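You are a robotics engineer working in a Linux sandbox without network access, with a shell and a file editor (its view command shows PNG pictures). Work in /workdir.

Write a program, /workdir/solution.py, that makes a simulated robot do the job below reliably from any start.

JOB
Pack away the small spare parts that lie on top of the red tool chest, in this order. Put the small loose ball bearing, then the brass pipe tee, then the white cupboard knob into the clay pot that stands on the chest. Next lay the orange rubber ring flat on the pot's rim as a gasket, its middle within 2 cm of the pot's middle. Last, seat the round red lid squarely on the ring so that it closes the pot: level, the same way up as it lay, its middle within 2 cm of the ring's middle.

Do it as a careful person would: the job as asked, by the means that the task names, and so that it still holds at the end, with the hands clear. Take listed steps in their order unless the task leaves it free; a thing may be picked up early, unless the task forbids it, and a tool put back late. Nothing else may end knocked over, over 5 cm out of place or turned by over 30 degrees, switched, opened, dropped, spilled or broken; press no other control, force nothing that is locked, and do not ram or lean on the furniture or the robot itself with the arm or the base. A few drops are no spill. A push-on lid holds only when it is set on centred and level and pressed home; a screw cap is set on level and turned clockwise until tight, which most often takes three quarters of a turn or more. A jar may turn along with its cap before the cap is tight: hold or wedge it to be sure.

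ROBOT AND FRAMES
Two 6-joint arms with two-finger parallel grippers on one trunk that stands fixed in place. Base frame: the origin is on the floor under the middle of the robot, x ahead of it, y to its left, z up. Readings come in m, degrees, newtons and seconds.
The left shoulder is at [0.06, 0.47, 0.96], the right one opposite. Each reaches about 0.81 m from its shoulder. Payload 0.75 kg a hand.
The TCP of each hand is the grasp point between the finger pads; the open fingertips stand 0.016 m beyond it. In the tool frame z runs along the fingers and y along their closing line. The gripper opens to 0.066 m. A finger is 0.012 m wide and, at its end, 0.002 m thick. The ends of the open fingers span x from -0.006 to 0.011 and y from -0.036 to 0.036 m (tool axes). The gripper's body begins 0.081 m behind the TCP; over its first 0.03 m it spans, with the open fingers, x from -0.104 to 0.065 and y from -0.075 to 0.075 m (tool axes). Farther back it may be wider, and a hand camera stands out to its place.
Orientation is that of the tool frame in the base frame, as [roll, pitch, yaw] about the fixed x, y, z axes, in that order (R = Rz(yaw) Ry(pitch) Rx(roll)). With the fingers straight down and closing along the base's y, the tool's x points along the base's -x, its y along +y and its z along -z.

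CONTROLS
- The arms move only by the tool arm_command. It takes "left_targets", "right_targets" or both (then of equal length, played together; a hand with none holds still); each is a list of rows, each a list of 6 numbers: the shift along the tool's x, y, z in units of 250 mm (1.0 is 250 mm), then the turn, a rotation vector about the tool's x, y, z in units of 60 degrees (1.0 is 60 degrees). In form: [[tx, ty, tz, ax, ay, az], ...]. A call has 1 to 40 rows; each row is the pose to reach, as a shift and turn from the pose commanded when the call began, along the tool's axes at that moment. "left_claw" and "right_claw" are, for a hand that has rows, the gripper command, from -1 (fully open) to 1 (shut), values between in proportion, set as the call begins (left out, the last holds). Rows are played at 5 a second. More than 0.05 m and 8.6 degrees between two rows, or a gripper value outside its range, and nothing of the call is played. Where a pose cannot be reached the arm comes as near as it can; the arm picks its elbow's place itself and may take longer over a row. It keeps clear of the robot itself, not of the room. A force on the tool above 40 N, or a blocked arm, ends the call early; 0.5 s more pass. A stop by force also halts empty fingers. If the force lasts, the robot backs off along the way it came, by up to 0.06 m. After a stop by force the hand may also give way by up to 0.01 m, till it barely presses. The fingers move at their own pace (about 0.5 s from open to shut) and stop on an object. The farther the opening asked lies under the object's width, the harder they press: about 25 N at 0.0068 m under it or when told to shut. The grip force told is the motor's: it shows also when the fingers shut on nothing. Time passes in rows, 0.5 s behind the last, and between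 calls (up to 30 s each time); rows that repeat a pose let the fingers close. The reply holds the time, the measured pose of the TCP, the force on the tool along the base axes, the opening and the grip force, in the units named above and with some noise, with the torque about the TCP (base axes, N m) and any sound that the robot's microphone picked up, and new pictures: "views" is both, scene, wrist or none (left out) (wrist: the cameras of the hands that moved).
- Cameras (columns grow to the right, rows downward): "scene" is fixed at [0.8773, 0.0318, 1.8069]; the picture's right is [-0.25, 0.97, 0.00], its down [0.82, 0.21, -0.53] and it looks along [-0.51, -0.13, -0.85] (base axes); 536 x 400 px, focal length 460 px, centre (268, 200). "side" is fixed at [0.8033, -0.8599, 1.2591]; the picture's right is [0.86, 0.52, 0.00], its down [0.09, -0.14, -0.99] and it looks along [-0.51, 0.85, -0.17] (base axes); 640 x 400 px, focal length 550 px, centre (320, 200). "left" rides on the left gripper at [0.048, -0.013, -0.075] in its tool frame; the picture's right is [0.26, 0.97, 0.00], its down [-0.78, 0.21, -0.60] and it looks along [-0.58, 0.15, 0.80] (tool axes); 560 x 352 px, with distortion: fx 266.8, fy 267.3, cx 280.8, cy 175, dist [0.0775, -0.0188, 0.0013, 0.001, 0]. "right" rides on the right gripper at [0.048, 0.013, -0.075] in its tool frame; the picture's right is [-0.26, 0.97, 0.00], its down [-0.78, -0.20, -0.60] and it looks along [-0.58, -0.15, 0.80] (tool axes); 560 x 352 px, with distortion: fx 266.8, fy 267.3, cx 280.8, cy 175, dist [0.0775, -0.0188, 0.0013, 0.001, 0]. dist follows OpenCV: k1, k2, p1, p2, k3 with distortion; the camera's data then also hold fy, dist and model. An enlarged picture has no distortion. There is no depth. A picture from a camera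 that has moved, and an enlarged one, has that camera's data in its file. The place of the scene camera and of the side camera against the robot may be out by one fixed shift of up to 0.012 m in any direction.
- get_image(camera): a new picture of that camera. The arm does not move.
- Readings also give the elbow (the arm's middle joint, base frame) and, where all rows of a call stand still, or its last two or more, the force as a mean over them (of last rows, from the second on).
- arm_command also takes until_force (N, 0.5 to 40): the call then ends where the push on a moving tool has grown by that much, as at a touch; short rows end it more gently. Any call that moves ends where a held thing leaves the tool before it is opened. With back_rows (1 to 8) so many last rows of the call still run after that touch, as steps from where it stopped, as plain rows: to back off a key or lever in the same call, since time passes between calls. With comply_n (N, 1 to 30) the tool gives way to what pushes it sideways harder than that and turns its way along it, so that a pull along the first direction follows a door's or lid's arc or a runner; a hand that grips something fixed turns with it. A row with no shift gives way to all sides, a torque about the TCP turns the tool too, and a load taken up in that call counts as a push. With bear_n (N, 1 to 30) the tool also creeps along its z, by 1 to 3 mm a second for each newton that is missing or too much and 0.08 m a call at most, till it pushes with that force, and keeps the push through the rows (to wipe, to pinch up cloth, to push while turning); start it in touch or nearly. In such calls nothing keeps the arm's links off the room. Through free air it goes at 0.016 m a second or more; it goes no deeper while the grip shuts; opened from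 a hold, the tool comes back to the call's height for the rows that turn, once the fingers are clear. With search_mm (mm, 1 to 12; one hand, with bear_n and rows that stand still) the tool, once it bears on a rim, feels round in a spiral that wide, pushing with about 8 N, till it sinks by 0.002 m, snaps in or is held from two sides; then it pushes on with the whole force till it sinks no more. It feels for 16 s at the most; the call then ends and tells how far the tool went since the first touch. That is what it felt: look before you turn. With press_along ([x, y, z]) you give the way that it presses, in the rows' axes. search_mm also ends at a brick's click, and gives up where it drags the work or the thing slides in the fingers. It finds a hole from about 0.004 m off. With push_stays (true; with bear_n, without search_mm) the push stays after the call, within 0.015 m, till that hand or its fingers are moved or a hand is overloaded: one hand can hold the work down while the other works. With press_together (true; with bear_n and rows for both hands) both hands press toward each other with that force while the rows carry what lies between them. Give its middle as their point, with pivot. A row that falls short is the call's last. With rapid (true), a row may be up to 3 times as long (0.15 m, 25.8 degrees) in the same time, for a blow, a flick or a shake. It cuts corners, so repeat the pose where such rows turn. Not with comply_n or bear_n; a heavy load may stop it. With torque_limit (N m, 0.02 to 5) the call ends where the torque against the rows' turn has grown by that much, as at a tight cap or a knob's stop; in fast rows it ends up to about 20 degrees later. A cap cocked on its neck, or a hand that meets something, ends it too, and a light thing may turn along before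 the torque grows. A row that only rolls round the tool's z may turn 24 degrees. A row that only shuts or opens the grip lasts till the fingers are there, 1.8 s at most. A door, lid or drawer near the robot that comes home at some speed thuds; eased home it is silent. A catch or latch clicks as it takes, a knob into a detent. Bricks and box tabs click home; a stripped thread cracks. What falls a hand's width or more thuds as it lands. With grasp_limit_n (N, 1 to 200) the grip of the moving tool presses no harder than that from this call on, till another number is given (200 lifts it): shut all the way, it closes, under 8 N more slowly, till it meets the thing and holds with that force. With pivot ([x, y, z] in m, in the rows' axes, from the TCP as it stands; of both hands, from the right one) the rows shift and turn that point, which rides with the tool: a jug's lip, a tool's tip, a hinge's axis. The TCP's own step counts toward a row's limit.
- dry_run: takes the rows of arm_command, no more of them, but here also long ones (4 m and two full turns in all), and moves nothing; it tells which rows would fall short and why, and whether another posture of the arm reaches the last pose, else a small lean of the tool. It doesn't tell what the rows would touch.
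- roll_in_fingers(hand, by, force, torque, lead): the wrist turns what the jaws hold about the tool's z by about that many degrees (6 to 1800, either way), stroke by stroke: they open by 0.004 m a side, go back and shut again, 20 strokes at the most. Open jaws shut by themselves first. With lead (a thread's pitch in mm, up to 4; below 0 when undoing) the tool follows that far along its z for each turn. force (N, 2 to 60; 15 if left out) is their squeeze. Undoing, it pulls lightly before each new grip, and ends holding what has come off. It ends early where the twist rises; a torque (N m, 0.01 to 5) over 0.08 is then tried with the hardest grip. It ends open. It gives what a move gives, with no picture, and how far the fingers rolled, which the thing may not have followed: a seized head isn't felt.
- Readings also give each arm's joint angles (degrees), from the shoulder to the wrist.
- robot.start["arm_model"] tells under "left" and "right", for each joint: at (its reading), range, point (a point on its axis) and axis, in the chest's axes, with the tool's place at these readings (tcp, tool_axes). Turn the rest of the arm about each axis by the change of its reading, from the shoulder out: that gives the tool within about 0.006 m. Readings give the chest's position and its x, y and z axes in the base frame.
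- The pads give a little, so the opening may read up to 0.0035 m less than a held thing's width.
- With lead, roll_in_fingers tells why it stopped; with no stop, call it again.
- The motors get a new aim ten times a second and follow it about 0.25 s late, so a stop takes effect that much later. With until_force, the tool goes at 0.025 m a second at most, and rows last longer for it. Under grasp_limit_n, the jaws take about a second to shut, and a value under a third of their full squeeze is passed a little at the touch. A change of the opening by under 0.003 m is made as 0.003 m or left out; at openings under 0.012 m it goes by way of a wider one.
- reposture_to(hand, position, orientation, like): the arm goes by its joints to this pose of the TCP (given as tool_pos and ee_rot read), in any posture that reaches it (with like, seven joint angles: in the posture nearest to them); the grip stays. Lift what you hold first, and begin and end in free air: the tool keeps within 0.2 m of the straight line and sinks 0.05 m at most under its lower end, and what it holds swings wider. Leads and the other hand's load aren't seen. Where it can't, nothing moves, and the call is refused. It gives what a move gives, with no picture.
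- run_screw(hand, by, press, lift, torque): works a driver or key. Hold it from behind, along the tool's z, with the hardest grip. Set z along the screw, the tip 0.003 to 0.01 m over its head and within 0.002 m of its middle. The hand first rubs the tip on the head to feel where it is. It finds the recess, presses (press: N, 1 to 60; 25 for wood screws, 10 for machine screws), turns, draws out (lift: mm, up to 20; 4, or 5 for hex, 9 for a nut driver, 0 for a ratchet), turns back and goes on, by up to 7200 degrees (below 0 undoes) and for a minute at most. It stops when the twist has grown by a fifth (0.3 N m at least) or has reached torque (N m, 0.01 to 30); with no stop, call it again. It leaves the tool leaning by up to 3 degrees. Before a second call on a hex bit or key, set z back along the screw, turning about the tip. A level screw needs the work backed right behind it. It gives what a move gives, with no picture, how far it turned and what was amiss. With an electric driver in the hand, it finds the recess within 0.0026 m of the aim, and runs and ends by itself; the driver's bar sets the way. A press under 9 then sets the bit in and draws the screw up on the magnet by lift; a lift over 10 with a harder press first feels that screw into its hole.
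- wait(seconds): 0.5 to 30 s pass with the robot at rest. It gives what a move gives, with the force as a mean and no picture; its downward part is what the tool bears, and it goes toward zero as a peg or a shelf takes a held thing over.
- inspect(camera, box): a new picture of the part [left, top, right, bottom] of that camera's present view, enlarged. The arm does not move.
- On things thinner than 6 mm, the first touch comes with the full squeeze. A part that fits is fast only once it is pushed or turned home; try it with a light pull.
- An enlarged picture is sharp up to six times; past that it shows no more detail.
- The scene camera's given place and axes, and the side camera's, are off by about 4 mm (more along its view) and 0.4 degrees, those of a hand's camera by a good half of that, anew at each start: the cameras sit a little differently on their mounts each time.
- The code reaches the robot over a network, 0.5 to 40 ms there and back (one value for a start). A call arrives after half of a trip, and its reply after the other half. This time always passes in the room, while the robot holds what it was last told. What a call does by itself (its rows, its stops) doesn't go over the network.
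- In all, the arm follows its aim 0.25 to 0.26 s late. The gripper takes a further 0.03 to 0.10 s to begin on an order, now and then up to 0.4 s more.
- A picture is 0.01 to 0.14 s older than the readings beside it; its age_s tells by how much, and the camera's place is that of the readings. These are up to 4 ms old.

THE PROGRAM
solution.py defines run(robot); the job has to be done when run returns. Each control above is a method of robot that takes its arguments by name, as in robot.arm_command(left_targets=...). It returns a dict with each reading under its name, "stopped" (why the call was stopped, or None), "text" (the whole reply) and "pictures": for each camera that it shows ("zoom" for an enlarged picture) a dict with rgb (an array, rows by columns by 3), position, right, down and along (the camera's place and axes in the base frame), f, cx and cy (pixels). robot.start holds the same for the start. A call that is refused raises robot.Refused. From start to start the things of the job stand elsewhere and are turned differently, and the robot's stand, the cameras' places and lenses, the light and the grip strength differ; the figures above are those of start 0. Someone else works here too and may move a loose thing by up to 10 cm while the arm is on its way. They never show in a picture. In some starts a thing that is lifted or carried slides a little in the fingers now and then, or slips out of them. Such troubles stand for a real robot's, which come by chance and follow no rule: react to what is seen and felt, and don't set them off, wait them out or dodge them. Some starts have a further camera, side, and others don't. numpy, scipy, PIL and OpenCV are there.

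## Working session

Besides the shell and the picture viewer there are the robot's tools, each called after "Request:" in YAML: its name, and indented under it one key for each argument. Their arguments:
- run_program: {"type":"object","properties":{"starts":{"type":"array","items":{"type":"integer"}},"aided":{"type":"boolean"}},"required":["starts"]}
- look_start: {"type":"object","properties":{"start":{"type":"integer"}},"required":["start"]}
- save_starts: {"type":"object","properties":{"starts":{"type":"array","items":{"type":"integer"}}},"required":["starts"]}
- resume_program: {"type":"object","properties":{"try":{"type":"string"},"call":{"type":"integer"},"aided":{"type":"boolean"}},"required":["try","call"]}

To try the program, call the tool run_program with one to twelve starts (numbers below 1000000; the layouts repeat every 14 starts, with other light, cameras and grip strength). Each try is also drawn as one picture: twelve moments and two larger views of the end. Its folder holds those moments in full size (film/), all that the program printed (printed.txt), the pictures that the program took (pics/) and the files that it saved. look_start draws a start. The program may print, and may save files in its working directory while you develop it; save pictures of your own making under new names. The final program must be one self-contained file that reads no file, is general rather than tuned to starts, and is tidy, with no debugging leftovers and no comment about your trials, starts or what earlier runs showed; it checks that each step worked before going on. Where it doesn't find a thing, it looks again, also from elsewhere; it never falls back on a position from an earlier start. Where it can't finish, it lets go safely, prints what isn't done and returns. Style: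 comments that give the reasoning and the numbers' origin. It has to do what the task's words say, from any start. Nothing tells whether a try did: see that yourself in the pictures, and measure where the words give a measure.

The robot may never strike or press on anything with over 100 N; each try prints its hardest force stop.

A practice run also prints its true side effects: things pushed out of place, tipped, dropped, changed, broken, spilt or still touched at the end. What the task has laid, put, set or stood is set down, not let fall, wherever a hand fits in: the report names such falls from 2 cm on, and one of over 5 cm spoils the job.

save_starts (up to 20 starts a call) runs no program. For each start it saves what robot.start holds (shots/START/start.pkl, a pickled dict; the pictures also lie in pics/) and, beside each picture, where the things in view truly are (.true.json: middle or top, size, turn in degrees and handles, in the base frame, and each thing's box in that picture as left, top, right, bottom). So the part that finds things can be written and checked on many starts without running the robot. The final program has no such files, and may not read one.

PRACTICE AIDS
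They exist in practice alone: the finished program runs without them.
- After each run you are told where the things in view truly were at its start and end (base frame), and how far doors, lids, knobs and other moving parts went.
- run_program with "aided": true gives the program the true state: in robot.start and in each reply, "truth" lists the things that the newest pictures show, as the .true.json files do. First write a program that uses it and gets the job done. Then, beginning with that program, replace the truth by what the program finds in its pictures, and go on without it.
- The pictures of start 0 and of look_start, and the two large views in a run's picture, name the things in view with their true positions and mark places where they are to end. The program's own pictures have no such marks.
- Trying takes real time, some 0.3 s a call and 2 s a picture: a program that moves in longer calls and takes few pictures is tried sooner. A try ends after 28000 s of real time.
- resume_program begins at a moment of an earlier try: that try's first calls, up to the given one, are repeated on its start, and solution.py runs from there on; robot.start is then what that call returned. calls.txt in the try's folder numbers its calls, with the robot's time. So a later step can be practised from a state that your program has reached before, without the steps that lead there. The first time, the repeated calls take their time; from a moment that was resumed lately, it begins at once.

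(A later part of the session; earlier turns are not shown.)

```bash
cd /workdir; cat dev/p3_arm.py; cat dev/testdet.py; cat dev/mont.py; cat solution.py
```

```text
# ---------------------------------------------------------------- moving an arm

class Arm:
    """Moves an arm to true poses, allowing for its joints' offsets and friction."""

    # Friction lets each joint trail its command by this much, whichever way it last went
    # (measured in free air). Commands lead by as much.
    PLAY = np.array([0.17, 1.05, 0.36, 0.17, 0.35, 0.15]) * DEG
    # Fixed offsets of the joints: the hand is off by degrees, the fingertips by millimetres.
    OFFSETS = np.array([1.2, 0.8, 0.8, 3.0, 2.0, 3.0]) * DEG
    # What these don't explain (backlash, bending) changes over some degrees of travel.
    WANDER = np.array([0.10, 0.08, 0.10, 0.30, 0.25, 0.25]) * DEG

    def __init__(self, name, robot, world):
        self.name, self.robot, self.world, self.belief = name, robot, world, world.belief
        self.offsets = self.belief.add(self.OFFSETS)
        self.wander = self.belief.add(self.WANDER)
        self.sag = self.belief.add([1.0 * DEG])
        self.mount = self.belief.add([2.5 * MM] * 3 + [0.25 * DEG] * 3)
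        self.read(robot.start)
        self.aim = self.joints.copy()   # the joints last commanded
        self.lead = np.zeros(6)         # the part of the aim that is there for friction
        self.bias = np.zeros(6)         # the part that is there for sag
        self.stopped = None

    def read(self, reply):
        axes = Rotation.from_euler("xyz", reply[self.name + "_ee_rot"], degrees=True).as_matrix()
        self.joints = inverse(self.name, Pose(np.array(reply[self.name + "_tool_pos"]), axes))
        self.gap = max(reply[self.name + "_finger_gap"], 0.0)

    def lever(self, q):
        """How far the wrist stands out beyond its usual 0.5 m; the shoulder sags by that."""
        return UPPER_ARM * np.cos(q[1]) + FOREARM * np.cos(q[1] + q[2]) - 0.5

    def error(self, q, x):
        error = x[self.offsets] + x[self.wander]
        error[1] += x[self.sag][0] * self.lever(q)
        return error

    def true_tool(self, q, x):
        """The tool's true pose at these readings, and how each error moves it."""
        tool, axes, points = forward(self.name, q + self.error(q, x))
        twists = np.zeros((len(x), 6))
        twists[self.offsets] = twists[self.wander] = np.hstack([np.cross(points, axes), axes])
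        twists[self.sag] = twists[self.offsets][1] * self.lever(q)
        return tool, twists

    def camera(self, view, x):
        tool, twists = self.true_tool(view.joints[self], x)
        mount = forward(self.name, view.joints[self])[0].inverse() * view.given
        pose = tool * mount.nudged(x[self.mount])
        twists[self.mount] = free_twists(tool.R, pose.p)
        return pose, twists

    @property
    def tool(self):
        return self.tool_at(self.joints)

    def tool_at(self, q):
        return forward(self.name, q + self.error(q, self.belief.mean))[0]

    def joints_for(self, tool):
        q = inverse(self.name, tool)
        return q - self.error(q, self.belief.mean)

    def reaches(self, tool, spare=0.0):
        q = inverse(self.name, tool)
        return bool(np.all(q > JOINT_LOW + spare) and np.all(q < JOINT_HIGH - spare))

    def send(self, aims, gap=None, look=False):
        """Play joint aims as rows. Gives the hand's view at the end if look is set."""
        start = forward(self.name, self.aim)[0].inverse()
        steps = [start * forward(self.name, q)[0] for q in aims]
        call = {self.name + "_targets": [
            [*map(float, step.p / 0.25), *map(float, turn_vector(step.R) / (60 * DEG))]
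            for step in steps]}
        if gap is not None:
            call[self.name + "_claw"] = float(np.clip(1 - 2 * gap / FULL_GAP, -1, 1))
        if look:
            call["views"] = "wrist"
        reply = self.robot.arm_command(**call)
        before = self.joints
        for arm in self.world.arms:
            arm.read(reply)
        self.belief.fade(self.wander, np.exp(-norm(self.joints - before) / (25 * DEG)),
                         np.diag(self.WANDER ** 2))
        self.aim = aims[-1]
        self.stopped = reply["stopped"] or ("out of reach" in reply["text"] and "out of reach")
        if self.stopped:
            # The command ended somewhere on the way, about where the arm now is.
            self.aim = self.joints + self.bias + self.lead
        return View(reply["pictures"][self.name], self, self.world.arms) if look else None

    def follow(self, path, gap=None, look=False, touching=False):
        """Go through joint readings, one a row. If touching, falling short is to be expected."""
        aims, last = [self.aim], self.joints
        for q in path:
            # A joint that is to turn by 0.1 degrees or more gets its whole lead.
            self.lead = np.clip(self.lead + (q - last) * self.PLAY / (0.05 * DEG),
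                                -self.PLAY, self.PLAY)
            aim, last = q + self.bias + self.lead, q
            step = forward(self.name, aims[-1])[0].inverse() * forward(self.name, aim)[0]
            # A row may span 50 mm and 8.6 degrees.
            rows = int(max(norm(step.p) / 0.042, norm(turn_vector(step.R)) / (7.2 * DEG))) + 1
            aims += list(np.linspace(aims[-1], aim, rows + 1)[1:])
        # Pictures lag by up to 0.14 s, so the hand has to be at rest by then.
        aims = aims[1:] + aims[-1:] * 2
        view = None
        while aims:
            rows, aims = aims[:40], aims[40:]
            view = self.send(rows, gap, look and not aims)
            if self.stopped:
                raise Trouble(f"the {self.name} arm was stopped: {self.stopped}")
        if not touching:
            self.bias += 0.8 * np.clip(path[-1] - self.joints, -1.5 * DEG, 1.5 * DEG)
        return view

    def line(self, goal, speed, **how):
        """Go straight to a true pose at that speed (m/s), slowing toward the end."""
        start = self.tool
        span = max(norm(goal.p - start.p), 0.2 * norm(turn_vector(goal.R @ start.R.T)))
        rows = int(1.25 * span / (0.2 * speed)) + 1
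        parts = np.sin(np.linspace(0, 1, rows + 1)[1:] * 1.25) / np.sin(1.25)
        poses = [start.toward(goal, part) for part in parts]
        if inverse(self.name, goal)[2] < 0.5 * JOINT_LOW[2]:
            raise Trouble(f"a pose is out of the {self.name} arm's reach")
        return self.follow([self.joints_for(pose) for pose in poses], **how)

    def set_gap(self, gap, rows=4, look=False):
        """Move the fingers alone; the arm keeps its aim, and so its push."""
        return self.send([self.aim] * rows, gap, look)
import sys,json,pickle,time,glob
sys.path.insert(0,'dev')
src=''.join(open(f'dev/{p}.py').read() for p in('p1_base','p2_vision','p3_arm')); exec(compile(src,'main','exec'))
from mont import mont
NAMES={'clay pot':POT,'bearing block':BLOCK,'rubber jar ring':RING,'spare jar lid':LID,'cupboard knob':KNOB,'pipe tee':TEE,'ball bearing':BEARING}
class RB: pass
def overlay(w,v):
    im=v.picture['rgb'][...,::-1].copy(); x=w.belief.mean; lens=w.lens(v); hid=w.robot_mask(v,lens,x)
    cv2.drawContours(im,cv2.findContours(hid,0,1)[0],-1,(255,0,0),1)
    for m in w.matches(v,x,w.placed()+w.edges,hid,3):
        for u,d,f,s in zip(m.pixels,m.offsets,m.found,m.sigma): cv2.circle(im,tuple(np.int32(u*16)),10,(0,255,0) if f and abs(d)<.8*s else (255,0,255),-1,cv2.LINE_AA,4)
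    return im
if __name__=='__main__':
  ims=[]
  for st in map(int,sys.argv[1:]):
    rb=RB(); rb.start=pickle.load(open(f'shots/{st}/start.pkl','rb')); T={}
    for f in glob.glob(f'shots/{st}/pics/*.true.json'): T.update({t['name']:t for t in json.load(open(f))['things']})
    w=World(); w.arms=[Arm(n,rb,w) for n in SHOULDERS]; cam=FixedCamera('scene',w.belief)
    t0=time.time(); v=View(rb.start['pictures']['scene'],cam,w.arms); ok=w.find_mat(v); w.track(v); out=[]
    for n,k in NAMES.items():
        th=w.things[k]; c=w.candidates(v,th); f=w.find(v,th)
        e=lambda p:round(1000*norm(p[:2]-T[n]['centre'][:2])) if n in T else -1
        out.append(f"{n[-4:]}:"+(f"{c[0][0]:.2f}/{c[1][0] if len(c)>1 else 0:.2f} e{e(c[0][1])}" if c else '-')+(' ' if f else '!'))
        if f and len(k.yaws)>1 and n in T: out[-1]+=f"y{(np.degrees(np.arctan2(th.pose.R[1,0],th.pose.R[0,0]))-T[n]['yaw']+180)%360-180:.0f}"
    print(st,ok,' '.join(out),round(time.time()-t0,1)); ims.append(overlay(w,v))
  mont(ims[:6],3,'/tmp/a.png')
import sys,glob,cv2,numpy as np
def mont(ims,cols,out,scale=1.0,labels=None):
    h=max(i.shape[0] for i in ims);w=max(i.shape[1] for i in ims)
    g=[]
    for k,i in enumerate(ims):
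        c=np.zeros((h,w,3),np.uint8);c[:i.shape[0],:i.shape[1]]=i
        if scale!=1: c=cv2.resize(c,None,fx=scale,fy=scale,interpolation=cv2.INTER_AREA)
        if labels: cv2.putText(c,str(labels[k]),(3,14),0,0.5,(0,255,255),1)
        g.append(c)
    while len(g)%cols: g.append(g[0]*0)
    cv2.imwrite(out,np.vstack([np.hstack(g[k:k+cols]) for k in range(0,len(g),cols)]))
if __name__=='__main__':
    fs=sys.argv[4:]
    mont([cv2.imread(f) for f in fs],int(sys.argv[2]),sys.argv[1],float(sys.argv[3]),[f.split('/')[-1][:-4] for f in fs])
import numpy as np, pickle, cv2
from scipy.spatial.transform import Rotation as Rot
LOG=[]
def rot(r,a): return Rot.from_euler('xyz',r[a+'_ee_rot'],degrees=True).as_matrix()
def pos(r,a): return np.array(r[a+'_tool_pos'])
def toolR(az,tilt):
    return Rot.from_euler('z',az,degrees=True).as_matrix()@Rot.from_euler('y',-tilt,degrees=True).as_matrix()@np.diag([-1.,1,-1])
def proj(c,p):
    d=np.array(p)-c['position']; z=d@c['along']
    return np.array([c['cx']+c['f']*(d@c['right'])/z,c['cy']+c['f']*(d@c['down'])/z]),z
class B:
    def __init__(s,robot): s.rb=robot; s.r=robot.start; LOG.append(('start',robot.start))
    def call(s,name,**k):
        r=getattr(s.rb,name)(**k); LOG.append((name,r,k))
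        if 'left_tool_pos' in r: s.r=r
        return r
    def go(s,a,p,R,claw=None,step=0.03,hold=0,**k):
        p0,R0=pos(s.r,a),rot(s.r,a)
        d=R0.T@(np.array(p)-p0); w=Rot.from_matrix(R0.T@R).as_rotvec(degrees=True)
        n=int(max(1,np.ceil(np.linalg.norm(d)/step),np.ceil(np.linalg.norm(w)/7)))
        rows=[list(d*i/n/0.25)+list(w*i/n/60) for i in list(range(1,n+1))+[n]*hold]
        k[a+'_targets']=rows
        if claw is not None: k[a+'_claw']=claw
        r=s.call('arm_command',**k)
        print(a,'err',np.round((pos(r,a)-p)*1000,1),np.round(Rot.from_matrix(rot(r,a)@R.T).as_rotvec(degrees=True),1),'F',r[a+'_wrist_force'],'gap',r[a+'_finger_gap'],r['stopped'],'t',r['time_s'])
        return r
    def zoom(s,cam,p,half):
        c=s.rb.start['pictures'][cam]; uv,z=proj(c,p); h=half*c['f']/z
        return s.call('inspect',camera=cam,box=[int(uv[0]-h),int(uv[1]-h),int(uv[0]+h),int(uv[1]+h)])
    def save(s): pickle.dump(LOG,open('log.pkl','wb'))
import numpy as np
from scipy.spatial.transform import Rotation as Rot
SH={'left':np.array([0.06,0.47,0.96]),'right':np.array([0.06,-0.47,0.96])}
L1,L2,L3=0.3059,0.300,0.1998
def Rz(a): c,s=np.cos(a),np.sin(a); return np.array([[c,-s,0],[s,c,0],[0,0,1.]])
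def Ry(a): c,s=np.cos(a),np.sin(a); return np.array([[c,0,s],[0,1.,0],[-s,0,c]])
def Rx(a): c,s=np.cos(a),np.sin(a); return np.array([[1.,0,0],[0,c,-s],[0,s,c]])
TOOL=np.array([[0,0,1.],[0,1,0],[-1,0,0]])   # tool axes in the last link's frame (x along the fingers)
def fk(a,q,full=False):
    # q: azimuth, upper arm pitch (down +), elbow bend, forearm roll, wrist bend, roll
    R1=Rz(q[0]); R2=R1@Ry(q[1]); e=SH[a]+R2[:,0]*L1; R3=R2@Ry(q[2]); w=e+R3[:,0]*L2
    R4=R3@Rx(q[3]); R5=R4@Ry(q[4]); R6=R5@Rx(q[5]); p=w+R6[:,0]*L3
    if full: return p,R6@TOOL,np.array([R1[:,2],R2[:,1],R3[:,1],R4[:,0],R5[:,1],R6[:,0]]),np.array([SH[a],SH[a],e,w,w,w])
    return p,R6@TOOL
def ik(a,p,R):
    w=p-R[:,2]*L3-SH[a]; d=np.linalg.norm(w)
    q0=np.arctan2(w[1],w[0]); c=np.clip((d*d-L1*L1-L2*L2)/(2*L1*L2),-1,1); q2=np.arccos(c)
    q1=-np.arctan2(w[2],np.hypot(w[0],w[1]))-np.arctan2(L2*np.sin(q2),L1+L2*c)
    M=(Rz(q0)@Ry(q1+q2)).T@R@TOOL.T
    q4=np.arccos(np.clip(M[0,0],-1,1)); q3=np.arctan2(M[1,0],-M[2,0]); q5=np.arctan2(M[0,1],M[0,2])
    return np.array([q0,q1,q2,q3,q4,q5]),d
def jac(a,q):
    p,R,ax,pt=fk(a,q,True)
    return np.vstack([np.cross(ax,p-pt).T,ax.T])
def run(robot):
    b=B(robot)
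    try:
        for a,s in (('left',1),('right',-1)):
            b.go(a,[0.25,s*0.47,1.16],toolR(0,0))
            b.go(a,[0.25,s*0.62,1.10],toolR(s*40,-15))
        for claw in (-1,-0.35,0.2,0.7,1):
            r=b.call('arm_command',left_targets=[[0]*6]*4,right_targets=[[0]*6]*4,left_claw=claw,right_claw=claw,views='wrist')
            print(claw,r['left_finger_gap'],r['right_finger_gap'],r['left_gripper_force'])
            if claw in(-1,0.2):
                for a in SH: b.call('inspect',camera=a,box=[170,50,400,190])
    finally: b.save()
```

```bash
cd /workdir; sed -n 1,300p dev/p2_vision.py
```

```text
# ---------------------------------------------------------------- pictures

class Lens:
    """A camera at a pose (x right, y down, z along) with a picture's intrinsics."""

    def __init__(self, pose, picture):
        self.pose = pose
        self.focal = np.array([picture["f"], picture.get("fy", picture["f"])])
        self.centre = np.array([picture["cx"], picture["cy"]])
        self.dist = picture.get("dist")
        self.size = np.array(picture["rgb"].shape[1::-1])

    def depth(self, points):
        return (points - self.pose.p) @ self.pose.R[:, 2]

    def project(self, points):
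        local = (points - self.pose.p) @ self.pose.R
        xy = local[..., :2] / np.maximum(local[..., 2:], 0.004)
        if self.dist is not None:
            k1, k2, p1, p2, k3 = self.dist
            # The polynomial holds only within the picture; beyond it, it is kept constant.
            x, y = np.clip(xy[..., 0], -1.3, 1.3), np.clip(xy[..., 1], -0.9, 0.9)
            r2 = x * x + y * y
            xy = (xy * (1 + r2 * (k1 + r2 * (k2 + r2 * k3)))[..., None]
                  + np.stack([2 * p1 * x * y + p2 * (r2 + 2 * x * x),
                              p1 * (r2 + 2 * y * y) + 2 * p2 * x * y], -1))
        return self.centre + self.focal * xy

    def on_level(self, pixel, near):
        """The point at near's height that shows at pixel (Newton steps from near)."""
        point = np.array(near, float)
        for _ in range(4):
            uv = self.project(point + MM * np.array([[0, 0, 0], [1, 0, 0], [0, 1, 0]]))
            point[:2] += MM * np.linalg.lstsq((uv[1:] - uv[0]).T, pixel - uv[0], rcond=None)[0]
        return point

    def shows(self, pixels, margin=3):
        return np.all((pixels > margin) & (pixels < self.size - 1 - margin), axis=-1)


def hull_of(pixels):
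    return cv2.convexHull(pixels.astype(np.float32), returnPoints=False)[:, 0]


def outward_normals(polygon):
    edges = np.roll(polygon, -1, 0) - polygon
    normals = edges[:, ::-1] * [1, -1] / (norm(edges, 1)[:, None] + 1e-9)
    return normals * np.sign(np.sum(normals * (polygon - polygon.mean(0))) + 1e-9)


def within(polygon, pixels, margin):
    normals = outward_normals(polygon)
    return np.all(pixels @ normals.T - np.sum(normals * polygon, 1) < margin, axis=1)


def hole_outline(figure, pose, lens):
    """A hole's visible edge: its points, the normals into it, and which lie on its upper circle."""
    upper, lower = pose(figure.hole[0]), pose(figure.hole[1])
    pixels = lens.project(upper)
    normals = -outward_normals(pixels)
    normals = normals + np.roll(normals, 1, 0)
    normals /= norm(normals, 1)[:, None] + 1e-9
    on_upper = np.sum((pixels - lens.project(lower)) * normals, 1) > 0
    return np.where(on_upper[:, None], upper, lower), normals, on_upper


def outline(figure, pose, lens):
    """Points on a figure's outline, some 4 px apart, and the outward normals in the picture."""
    polygons, pieces = [], []
    for hull in figure.hulls:
        points = pose(hull)
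        pixels = lens.project(points)
        order = hull_of(pixels)
        points, polygon = points[order], pixels[order]
        lengths = norm(np.roll(polygon, -1, 0) - polygon, 1) + 1e-9
        ends = np.concatenate([[0], np.cumsum(lengths)])
        count = int(np.clip(ends[-1] / 4, 16, 80))
        along = (np.arange(count) + 0.5) * ends[-1] / count
        i = np.searchsorted(ends, along) - 1
        t = ((along - ends[i]) / lengths[i])[:, None]
        polygons.append(polygon)
        pieces.append((points[i] * (1 - t) + np.roll(points, -1, 0)[i] * t,
                       outward_normals(polygon)[i]))
    found = []
    for k, (points, normals) in enumerate(pieces):
        free = np.ones(len(points), bool)
        for polygon in polygons[:k] + polygons[k + 1:]:
            free &= ~within(polygon, lens.project(points), 1.5)
        found.append((points[free], normals[free]))
    if figure.hole:
        points, normals, on_upper = hole_outline(figure, pose, lens)
        sharp = on_upper | figure.through
        found.append((points[sharp], normals[sharp]))
    return np.vstack([f[0] for f in found]), np.vstack([f[1] for f in found])


def fill(mask, pixels, value=1):
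    corners = np.clip(pixels[hull_of(pixels)], -4000, 4000)
    cv2.fillConvexPoly(mask, np.round(corners * 8).astype(np.int32), value, shift=3)


def silhouette(figure, pose, lens):
    mask = np.zeros(lens.size[::-1], np.uint8)
    for hull in figure.hulls:
        fill(mask, lens.project(pose(hull)))
    if figure.hole and figure.through:
        fill(mask, lens.project(hole_outline(figure, pose, lens)[0]), 0)
    return mask


def grown(mask, pixels):
    return cv2.dilate(mask, cv2.getStructuringElement(cv2.MORPH_ELLIPSE, (2 * pixels + 1,) * 2))


def ramp(value, low, high):
    return np.clip((value - low) / (high - low), 0, 1)


def find_steps(image, hidden, pixels, normals, span):
    """Along each normal, the offset of the steepest fall within span px, and whether there is one."""
    offsets = np.arange(-span - 1.5, span + 1.6, 0.5)
    line = pixels[:, None] + offsets[None, :, None] * normals[:, None]
    where = [line[..., 1], line[..., 0]]
    values = map_coordinates(image, where, order=1, cval=np.nan)
    values[map_coordinates(hidden, where, order=0) > 0] = np.nan
    fall = np.nan_to_num(values[:, :-4] - values[:, 4:], nan=-1e3)
    offsets = offsets[2:-2]
    best = np.argmax(fall * (1 - 0.3 * (offsets / span) ** 2), 1).clip(1, len(offsets) - 2)
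    before, peak, after = (fall[np.arange(len(best)), best + k] for k in (-1, 0, 1))
    # 20 levels over 2 px stand well above the grain and the mat's mottle.
    found = (peak > 20) & (np.minimum(before, after) > 0) & (peak > np.maximum(before, after) - 2)
    fine = np.clip((before - after) / np.minimum(before - 2 * peak + after, -1e-3), -1, 1)
    return offsets[best] + 0.25 * fine, found


class View:
    """One picture, with the arms' readings at that moment."""

    # Hue from and to in degrees, with room for overexposure, which turns red and orange
    # toward yellow; then the least saturation.
    HUES = {"red": (-28, 12, 0.20), "orange": (11, 42, 0.20),
            "gold": (30, 64, 0.27), "green": (75, 180, 0.11)}

    def __init__(self, picture, source, arms):
        self.picture, self.source = picture, source
        self.given = Pose(np.array(picture["position"]),
                          np.column_stack([picture[k] for k in ("right", "down", "along")]))
        self.joints = {arm: arm.joints for arm in arms}
        self.gaps = {arm: arm.gap for arm in arms}
        self.rgb = picture["rgb"].astype(np.float32)
        self.grey = np.full(3, 90.0, np.float32)
        self._mixes, self._colours = {}, {}

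    def mix(self, weights):
        if weights not in self._mixes:
            self._mixes[weights] = cv2.GaussianBlur(self.rgb @ np.float32(weights), (0, 0), 0.7)
        return self._mixes[weights]

    def balance(self, mat):
        """Take the mat, which is grey, as the measure of colour cast and brightness."""
        pixels = self.rgb[mat > 0][::7]
        pixels = pixels[np.ptp(pixels, axis=1) < 0.3 * pixels.max(1)] if len(pixels) else pixels
        if len(pixels) > 200:
            self.grey = np.median(pixels, 0)
            self._colours.clear()

    def colour(self, name):
        """How well each pixel shows that colour, from 0 to 1."""
        if name not in self._colours:
            rgb = cv2.GaussianBlur(self.rgb, (0, 0), 0.5)
            # Clipped channels have lost their cast, so the correction fades out toward white.
            gain = (self.grey.mean() / self.grey) ** (0.7 * ramp(rgb.min(2), 250, 170))[..., None]
            hue, sat, value = cv2.split(cv2.cvtColor(np.float32(rgb * gain), cv2.COLOR_RGB2HSV))
            if name == "white":
                level = min(1.5 * self.grey.mean(), 205)
                match = ramp(sat, 0.26, 0.16) * ramp(value, level - 15, level + 15)
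            else:
                low, high, least = self.HUES[name]
                hue = (hue + 90) % 360 - 90
                match = (ramp(hue, low - 2, low + 2) * ramp(hue, high + 3, high - 3)
                         * ramp(sat, least - 0.06, least + 0.06) * ramp(sat * value, 6, 14))
            self._colours[name] = np.float32(match)
        return self._colours[name]


# ---------------------------------------------------------------- what is known

class Belief:
    """One Gaussian over all small errors: of the things' poses, the cameras and the joints."""

    def __init__(self):
        self.mean, self.cov = np.zeros(0), np.zeros((0, 0))

    def add(self, sigma):
        block = slice(len(self.mean), len(self.mean) + len(sigma))
        self.mean = np.pad(self.mean, (0, len(sigma)))
        self.cov = np.pad(self.cov, (0, len(sigma)))
        self.cov[block, block] = np.diag(np.square(sigma))
        return block

    def fade(self, block, keep, cov):
        """Keep that share of what is known of a block; the rest returns to the prior cov."""
        self.mean[block] *= keep
        self.cov[block, :] *= keep
        self.cov[:, block] *= keep
        self.cov[block, block] += (1 - keep ** 2) * cov


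def spread(shift, spin):
    """Covariance of a pose from its standard deviations in mm and degrees."""
    return np.diag(np.concatenate([np.ones(3) * shift * MM, np.ones(3) * spin * DEG]) ** 2)


class FixedCamera:
    def __init__(self, name, belief):
        self.name = name
        # The task: a shift of up to 12 mm, 4 mm more, and 0.4 degrees.
        self.block = belief.add([8 * MM] * 3 + [0.4 * DEG] * 3)

    def camera(self, view, x):
        """The camera's true pose, and how each error moves it."""
        pose = view.given.nudged(x[self.block])
        twists = np.zeros((len(x), 6))
        twists[self.block] = free_twists(np.eye(3), pose.p)
        return pose, twists


class Thing:
    """A thing with its pose in the base frame or, while it is held, in that hand's tool frame."""

    def __init__(self, kind, belief):
        self.kind, self.belief = kind, belief
        self.block = belief.add(np.zeros(6))
        self.rest = None        # None while its place is not known
        self.holder = None
        self.slack = np.zeros((6, 6))   # how far it may have moved between two pictures

    def put(self, pose, cov, slack, holder=None):
        self.rest, self.slack, self.holder = pose, slack, holder
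        self.belief.fade(self.block, 0, cov)

    def lay(self, point, yaw=0.0):
        """It lies level at about that point: only x, y and the yaw are uncertain."""
        self.put(Pose(np.array(point), turn_z(yaw)), spread((10, 10, 0.3), (0.3, 0.3, 10)),
                 spread((5, 5, 0), (0, 0, 5)))

    @property
    def local(self):
        return self.rest.nudged(self.belief.mean[self.block])

    @property
    def pose(self):
        return self.holder.tool * self.local if self.holder else self.local

    def place(self, view, x):
        """Its pose at the time of a view, and how each error moves it."""
        frame, twists = BASE, np.zeros((len(x), 6))
        if self.holder:
            frame, twists = self.holder.true_tool(view.joints[self.holder], x)
        pose = frame * self.rest.nudged(x[self.block])
        twists[self.block] = free_twists(frame.R, pose.p)
        return pose, twists

    def outline(self, pose, lens):
        return outline(self.kind.mark or self.kind.body, pose, lens)


class MatEdge(Thing):
    """A side of the mat, along its own x with the border at +y: a landmark that never moves."""

    def __init__(self, belief, pose, length):
        super().__init__(Kind("mat", Figure([]), None, WARM, []), belief)
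        self.points = np.outer(np.linspace(-0.47, 0.47, 40) * length, [1, 0, 0])
        self.put(pose, spread((4, 4, 0.5), (0.1, 0.1, 0.5)), np.zeros((6, 6)))

    def outline(self, pose, lens):
        points = pose(self.points)
        points = points[lens.depth(points) > 0.03]
        pixels = lens.project(points)
        along = lens.project(points + MM * pose.R[:, 0]) - pixels
        inward = lens.project(points - MM * pose.R[:, 1]) - pixels
        normals = along[:, ::-1] * [1, -1] / (norm(along, 1)[:, None] + 1e-9)
        return points, normals * np.sign(np.sum(normals * inward, 1))[:, None]


@dataclass
class Match:
    """How one thing's outline fits a picture."""
    thing: Thing
    pixels: np.ndarray
    jacobian: np.ndarray    # px along the normal for each error in the belief
    offsets: np.ndarray     # px from the outline to the step found in the picture
    found: np.ndarray
    sigma: np.ndarray
    visible: float          # share of the outline

    @property
    def hits(self):
```

```bash
cd /workdir; sed -n 300,600p dev/p2_vision.py
```

```text
    def hits(self):
        return int(np.sum(self.found & (np.abs(self.offsets) < 0.8 * self.sigma)))

    @property
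    def quality(self):
        return self.hits / max(len(self.offsets), 8)


class World:
    """Keeps the belief in step with the pictures."""

    def __init__(self):
        self.belief = Belief()
        self.arms = []
        self.things = {kind: Thing(kind, self.belief)
                       for kind in (POT, BLOCK, RING, LID, KNOB, TEE, BEARING)}
        self.mat, self.edges = None, []
        # Blur and bloom make bright things look some tenths of a pixel larger.
        self.bloom = self.belief.add([0.0])

    def placed(self):
        return [thing for thing in self.things.values() if thing.rest is not None]

    def lens(self, view, x=None):
        return Lens(view.source.camera(view, self.belief.mean if x is None else x)[0], view.picture)

    def mat_mask(self, lens, margin):
        """The mat in a picture, grown by margin. It is drawn in tiles for the lens's distortion."""
        mask = np.zeros(lens.size[::-1], np.uint8)
        xs, ys = (np.linspace(-1, 1, 9) * (size / 2 + margin) for size in MAT_SIZE)
        for i in range(8):
            for j in range(8):
                tile = self.mat(grid(xs[i:i + 2], ys[j:j + 2], 0))
                if lens.depth(tile).min() > 0.01:
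                    fill(mask, lens.project(tile))
        return mask

    def robot_mask(self, view, lens, x):
        """What the robot hides in a view."""
        mask = np.zeros(lens.size[::-1], np.uint8)
        for arm in self.arms:
            tool = arm.true_tool(view.joints[arm], x)[0]
            hulls = [tool(hull) for hull in finger_hulls(view.gaps[arm])]
            if arm is not view.source:
                joints = forward(arm.name, view.joints[arm])[2]
                cube = 0.035 * np.vstack([grid((-1, 1), (-1, 1), z) for z in (-1, 1)])
                hulls += [tool(np.vstack([BODY_SKIN, BODY_SKIN - 0.06 * UP]))]
                hulls += [np.vstack([cube + a, cube + b]) for a, b in
                          ((joints[1], joints[2]), (joints[2], joints[3]),
                           (joints[3], tool(-0.12 * UP)))]
                hulls = [hull for hull in hulls if lens.depth(hull).min() > 0.05]
            for hull in hulls:
                fill(mask, lens.project(hull))
        return grown(mask, 3)

    def layers(self, view, x, things, hidden):
        """The things in view from near to far, each with what hides it."""
        pose, camera_twists = view.source.camera(view, x)
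        lens = Lens(pose, view.picture)
        placed = [(thing, *thing.place(view, x)) for thing in things]

        def distance(entry):
            thing, pose, _ = entry
            if thing.holder or not thing.kind.posts:
                return 0 if thing.holder else np.inf
            # What lies on the pot hides the pot, and the lid the ring, from wherever above.
            return norm((pose.p - lens.pose.p)[:2]) - 10 * max(pose.p[2] - TOP - 0.02, 0)

        for thing, pose, twists in sorted(placed, key=distance):
            hulls = thing.kind.body.hulls
            if hulls and not thing.holder:
                points = pose(np.vstack(hulls))
                if lens.depth(points).min() < 0.02 or not lens.shows(lens.project(points)).any():
                    continue
            yield thing, pose, twists - camera_twists, lens, hidden
            if hulls:
                hidden = hidden | grown(silhouette(thing.kind.body, pose, lens), 1)

    def matches(self, view, x, things, hidden, span):
        result = []
        for thing, pose, twists, lens, hidden in self.layers(view, x, things, hidden):
            points, normals = thing.outline(pose, lens)
            pixels = lens.project(points) + x[self.bloom] * normals
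            free = lens.shows(pixels)
            for side in (-1.5, 1.5):
                probe = np.round(pixels + side * normals).astype(int)[free]
                free[free] = hidden[probe[:, 1], probe[:, 0]] == 0
            if free.sum() < 4:
                continue
            points, normals, pixels = points[free], normals[free], pixels[free]
            offsets, found = find_steps(view.mix(thing.kind.mix), hidden, pixels, normals, span)
            nudged = lens.project(points + 0.1 * MM * np.eye(3)[:, None]) - lens.project(points)
            slope = np.sum(nudged * normals, 2).T / (0.1 * MM)
            jacobian = np.hstack([slope, np.cross(points, slope)]) @ twists.T
            jacobian[:, self.bloom] = 1
            # Neighbouring points err together: a pixel of blur and 0.8 mm of shape each.
            sigma = np.hypot(1.2, 0.8 * MM * lens.focal[0] / lens.depth(points))
            result.append(Match(thing, pixels, jacobian, offsets, found, sigma, free.mean()))
        return result

    def solve(self, matches, x, cov, span):
        """One robust Gauss-Newton step from x; gives the new mean and covariance."""
        if not matches:
            return self.belief.mean.copy(), cov
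        jacobian = np.vstack([m.jacobian for m in matches])
        offsets, found, sigma = (np.concatenate([getattr(m, key) for m in matches])
                                 for key in ("offsets", "found", "sigma"))
        step = np.zeros(len(x))
        for scale in (span / 2, span / 4, span / 6):
            miss = (offsets - jacobian @ step) / np.maximum(scale, 0.45 * sigma)
            weights = found / (1 + miss ** 2) / sigma ** 2
            system = np.eye(len(x)) + cov @ (jacobian.T * weights) @ jacobian
            step = np.linalg.solve(
                system, cov @ (jacobian.T @ (weights * offsets)) + self.belief.mean - x)
        after = np.linalg.solve(system, cov)
        return x + step, (after + after.T) / 2

    def converge(self, view, things, hidden, cov):
        """Pull the outlines onto the picture; from several guesses where the prior is wide."""
        mean = self.belief.mean
        first = self.matches(view, mean, things, hidden, 3)
        if not first:
            return mean, []
        doubt = max(np.median(np.sum((m.jacobian @ cov) * m.jacobian, 1)) for m in first) ** 0.5
        spans = [s for s in (24, 24, 16, 11, 7) if s < 3 * doubt] + [5, 4, 3]
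        guesses = np.random.default_rng(0).multivariate_normal(mean, cov, 6, method="eigh")
        best = (-1, None, None)
        for x in [mean, *guesses]:
            for span in spans:
                x = self.solve(self.matches(view, x, things, hidden, span), x, cov, span)[0]
            matches = self.matches(view, x, things, hidden, 3)
            hits = sum(m.hits for m in matches)
            if hits > best[0]:
                best = (hits, x, matches)
            if doubt < 4 or hits > 0.8 * sum(len(m.offsets) for m in matches):
                break
        return best[1:]

    def track(self, view):
        """Learn from a view. Gives the things seen in their places and those missing from them."""
        belief = self.belief
        belief.fade(self.bloom, 0, np.array([[0.4 ** 2]]))
        things = self.placed() + self.edges
        lens = self.lens(view)
        hidden = self.robot_mask(view, lens, belief.mean)
        view.balance(self.mat_mask(lens, -0.02) & ~hidden)

        loose = belief.cov.copy()
        for thing in things:
            loose[thing.block, thing.block] += thing.slack
        x, matches = self.converge(view, things, hidden, loose)

        coloured = {}
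        for thing, pose, _, lens, over in self.layers(view, x, self.placed(), hidden):
            area = silhouette(thing.kind.mark or thing.kind.body, pose, lens) & ~over
            if area.sum() > 25:
                coloured[thing] = view.colour(thing.kind.colour)[area > 0].mean()
        seen = {m.thing for m in matches if m.quality > 0.55 and (
            m.thing in self.edges or m.visible > 0.2 and coloured.get(m.thing, 0) > 0.3)}
        missing = {m.thing for m in matches
                   if m.visible > 0.4 and coloured.get(m.thing, 1) < 0.2} - seen

        # A thing gets only as much of its slack as it has really moved, so that things at
        # rest go on serving as landmarks.
        cov = belief.cov.copy()
        for thing in seen:
            moved = (x - belief.mean)[thing.block]
            share = moved @ np.linalg.pinv(thing.slack) @ moved
            cov[thing.block, thing.block] += min(0.002 + 0.5 * share, 1) * thing.slack
        present = [thing for thing in things if thing not in missing]
        for span in (4, 3, 3):
            matches = [m for m in self.matches(view, x, present, hidden, span) if m.thing in seen]
            x, after = self.solve(matches, x, cov, span)
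        belief.mean, belief.cov = x, after
        return seen, missing

    def find_mat(self, view):
        """Slide the mat's rectangle over a plan view: red just outside it, none just inside."""
        step = 0.003
        xs, ys = np.arange(0.1, 1.0, step), np.arange(-0.8, 0.8, step)
        cells = np.stack(np.broadcast_arrays(xs[:, None], ys[None, :], TOP), -1)
        redness = ramp(view.mix(RED) / (view.rgb.mean(2) + 30), 0.3, 0.9).astype(np.float32)
        plan = cv2.remap(redness, self.lens(view).project(cells).astype(np.float32), None,
                         cv2.INTER_LINEAR)
        half = np.round((MAT_SIZE / 2 + 0.05) / step)
        offsets = step * np.stack(np.mgrid[-half[0]:half[0] + 1, -half[1]:half[1] + 1], -1)
        best = (0, None, None)
        for yaw in np.arange(-6, 6.1, 1.5) * DEG:
            beyond = np.max(np.abs(offsets @ turn_z(yaw)[:2, :2]) - MAT_SIZE / 2, -1)
            border, inner = (beyond > 0) & (beyond < BORDER), (beyond < 0) & (beyond > -2 * BORDER)
            template = np.float32(border / border.sum() - 1.5 * inner / inner.sum())
            _, score, _, (j, i) = cv2.minMaxLoc(cv2.matchTemplate(plan, template, cv2.TM_CCORR))
            if score > best[0]:
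                best = (score, cells[i + int(half[0]), j + int(half[1])], yaw)
        if best[0] < 0.12:
            return False
        self.mat = Pose(best[1], turn_z(best[2]))
        for k in range(4):
            axes = turn_z(k * np.pi / 2)
            side = Pose(axes[:, 1] * MAT_SIZE[1 - k % 2] / 2, axes)
            self.edges.append(MatEdge(self.belief, self.mat * side, MAT_SIZE[k % 2]))
        return True

    def candidates(self, view, thing, near=None, reach=0.0):
        """Places on the mat where a view shows that colour in that shape: (score, point, yaw)."""
        kind, lens, x = thing.kind, self.lens(view), self.belief.mean
        figure = kind.mark or kind.body
        hidden = self.robot_mask(view, lens, x)
        usable = self.mat_mask(lens, -0.002 if kind.colour == "red" else BORDER) & ~hidden
        view.balance(usable)
        others = [other for other in self.placed() if other is not thing]
        for other, pose, *_ in self.layers(view, x, others, hidden):
            usable &= ~grown(silhouette(other.kind.body, pose, lens), 2)
        pad = 160
        known = np.pad(np.float32(usable), pad)
        colour = np.pad(view.colour(kind.colour), pad) * known

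        # Perspective changes little over 4 cm, so one template serves each such cell.
        cell = 0.04
        spots = self.mat(grid(*(np.arange(-s / 2 + 0.01, s / 2 + 0.01, cell) for s in MAT_SIZE), 0))
        if near is not None:
            spots = spots[norm((spots - near)[:, :2], 1) < reach + cell]
        corners = grid(*[(-0.55 * cell, 0.55 * cell)] * 2, 0)
        found = []
        for spot in spots[lens.depth(spots) > 0.07]:
            at = lens.project(spot)
            moves = lens.project(spot + corners) - at
            for yaw in kind.yaws:
                pose = Pose(spot, turn_z(yaw))
                pixels = lens.project(pose(np.vstack(figure.hulls)))
                band = max(2, int(3 * MM * lens.focal[0] / lens.depth(spot)))
                low = np.floor(pixels.min(0)).astype(int) - band - 1
                high = np.ceil(pixels.max(0)).astype(int) + band + 2
                first = low + np.floor(moves.min(0)).astype(int) + pad
                last = high + np.ceil(moves.max(0)).astype(int) + pad
                if first.min() < 0 or np.any(last > lens.size + 2 * pad):
                    break
                window = np.s_[first[1]:last[1], first[0]:last[0]]
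                if colour[window].sum() < 0.02 * np.prod(high - low):
                    break
                patch = Lens(lens.pose, view.picture)
                patch.centre, patch.size = lens.centre - low, high - low
                inner = silhouette(figure, pose, patch)
                shares = []
                for zone in (inner, grown(inner, band) - grown(inner, band // 3)):
                    hit, shown = (cv2.matchTemplate(image[window], np.float32(zone), cv2.TM_CCORR)
                                  for image in (colour, known))
                    shares.append(hit / np.maximum(shown, 0.6 * zone.sum() + 1))
                _, score, _, where = cv2.minMaxLoc(shares[0] - 0.7 * shares[1])
                if score > 0.08:
                    found.append((score, lens.on_level(at + first - pad + where - low, spot), yaw))
        best = []
        for entry in sorted(found, key=lambda entry: -entry[0]):
            if all(norm(entry[1] - other[1]) > 0.025 for other in best):
                best.append(entry)
        return best[:4]

    def find(self, view, thing, near=None, reach=0.0):
        """Search a view for a thing on the mat; it counts as found where its outline fits."""
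        before = (thing.rest, thing.slack, thing.holder, self.belief.mean, self.belief.cov)
        for score, point, yaw in self.candidates(view, thing, near, reach):
            if score < 0.35:
                break
            self.belief.mean, self.belief.cov = before[3].copy(), before[4].copy()
            thing.lay(point, yaw)
            if thing in self.track(view)[0]:
                return True
        thing.rest, thing.slack, thing.holder, self.belief.mean, self.belief.cov = before
        return False

    def fit_fingers(self, view):
        """Learn how a hand's camera sits on its mount from the fingers before a bright floor."""
        arm = view.source
        wedges = Figure(finger_hulls(view.gaps[arm])[:2])
        fingers = Thing(Kind("fingers", wedges, None, DARK, []), self.belief)
        fingers.put(BASE, np.zeros((6, 6)), np.zeros((6, 6)), arm)
        self.belief.fade(self.bloom, 0, np.array([[0.3 ** 2]]))
        # Only the wedges' outer two thirds stand clear of the blocks behind them.
        lens = self.lens(view)
        shown = np.zeros(lens.size[::-1], np.uint8)
        for wedge in wedges.hulls:
            fill(shown, lens.project(arm.tool(np.vstack(
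                [wedge[:4], wedge[:4] + 0.5 * (wedge[4:] - wedge[:4])]))))
        hidden = 1 - grown(shown, 30)
        x, matches = self.converge(view, [fingers], hidden, self.belief.cov)
        if not matches or matches[0].quality < 0.7:
            return False
        matches[0].sigma = np.full(len(matches[0].sigma), 1.0)
        self.belief.mean, self.belief.cov = self.solve(matches, x, self.belief.cov, 3)
        return True
```

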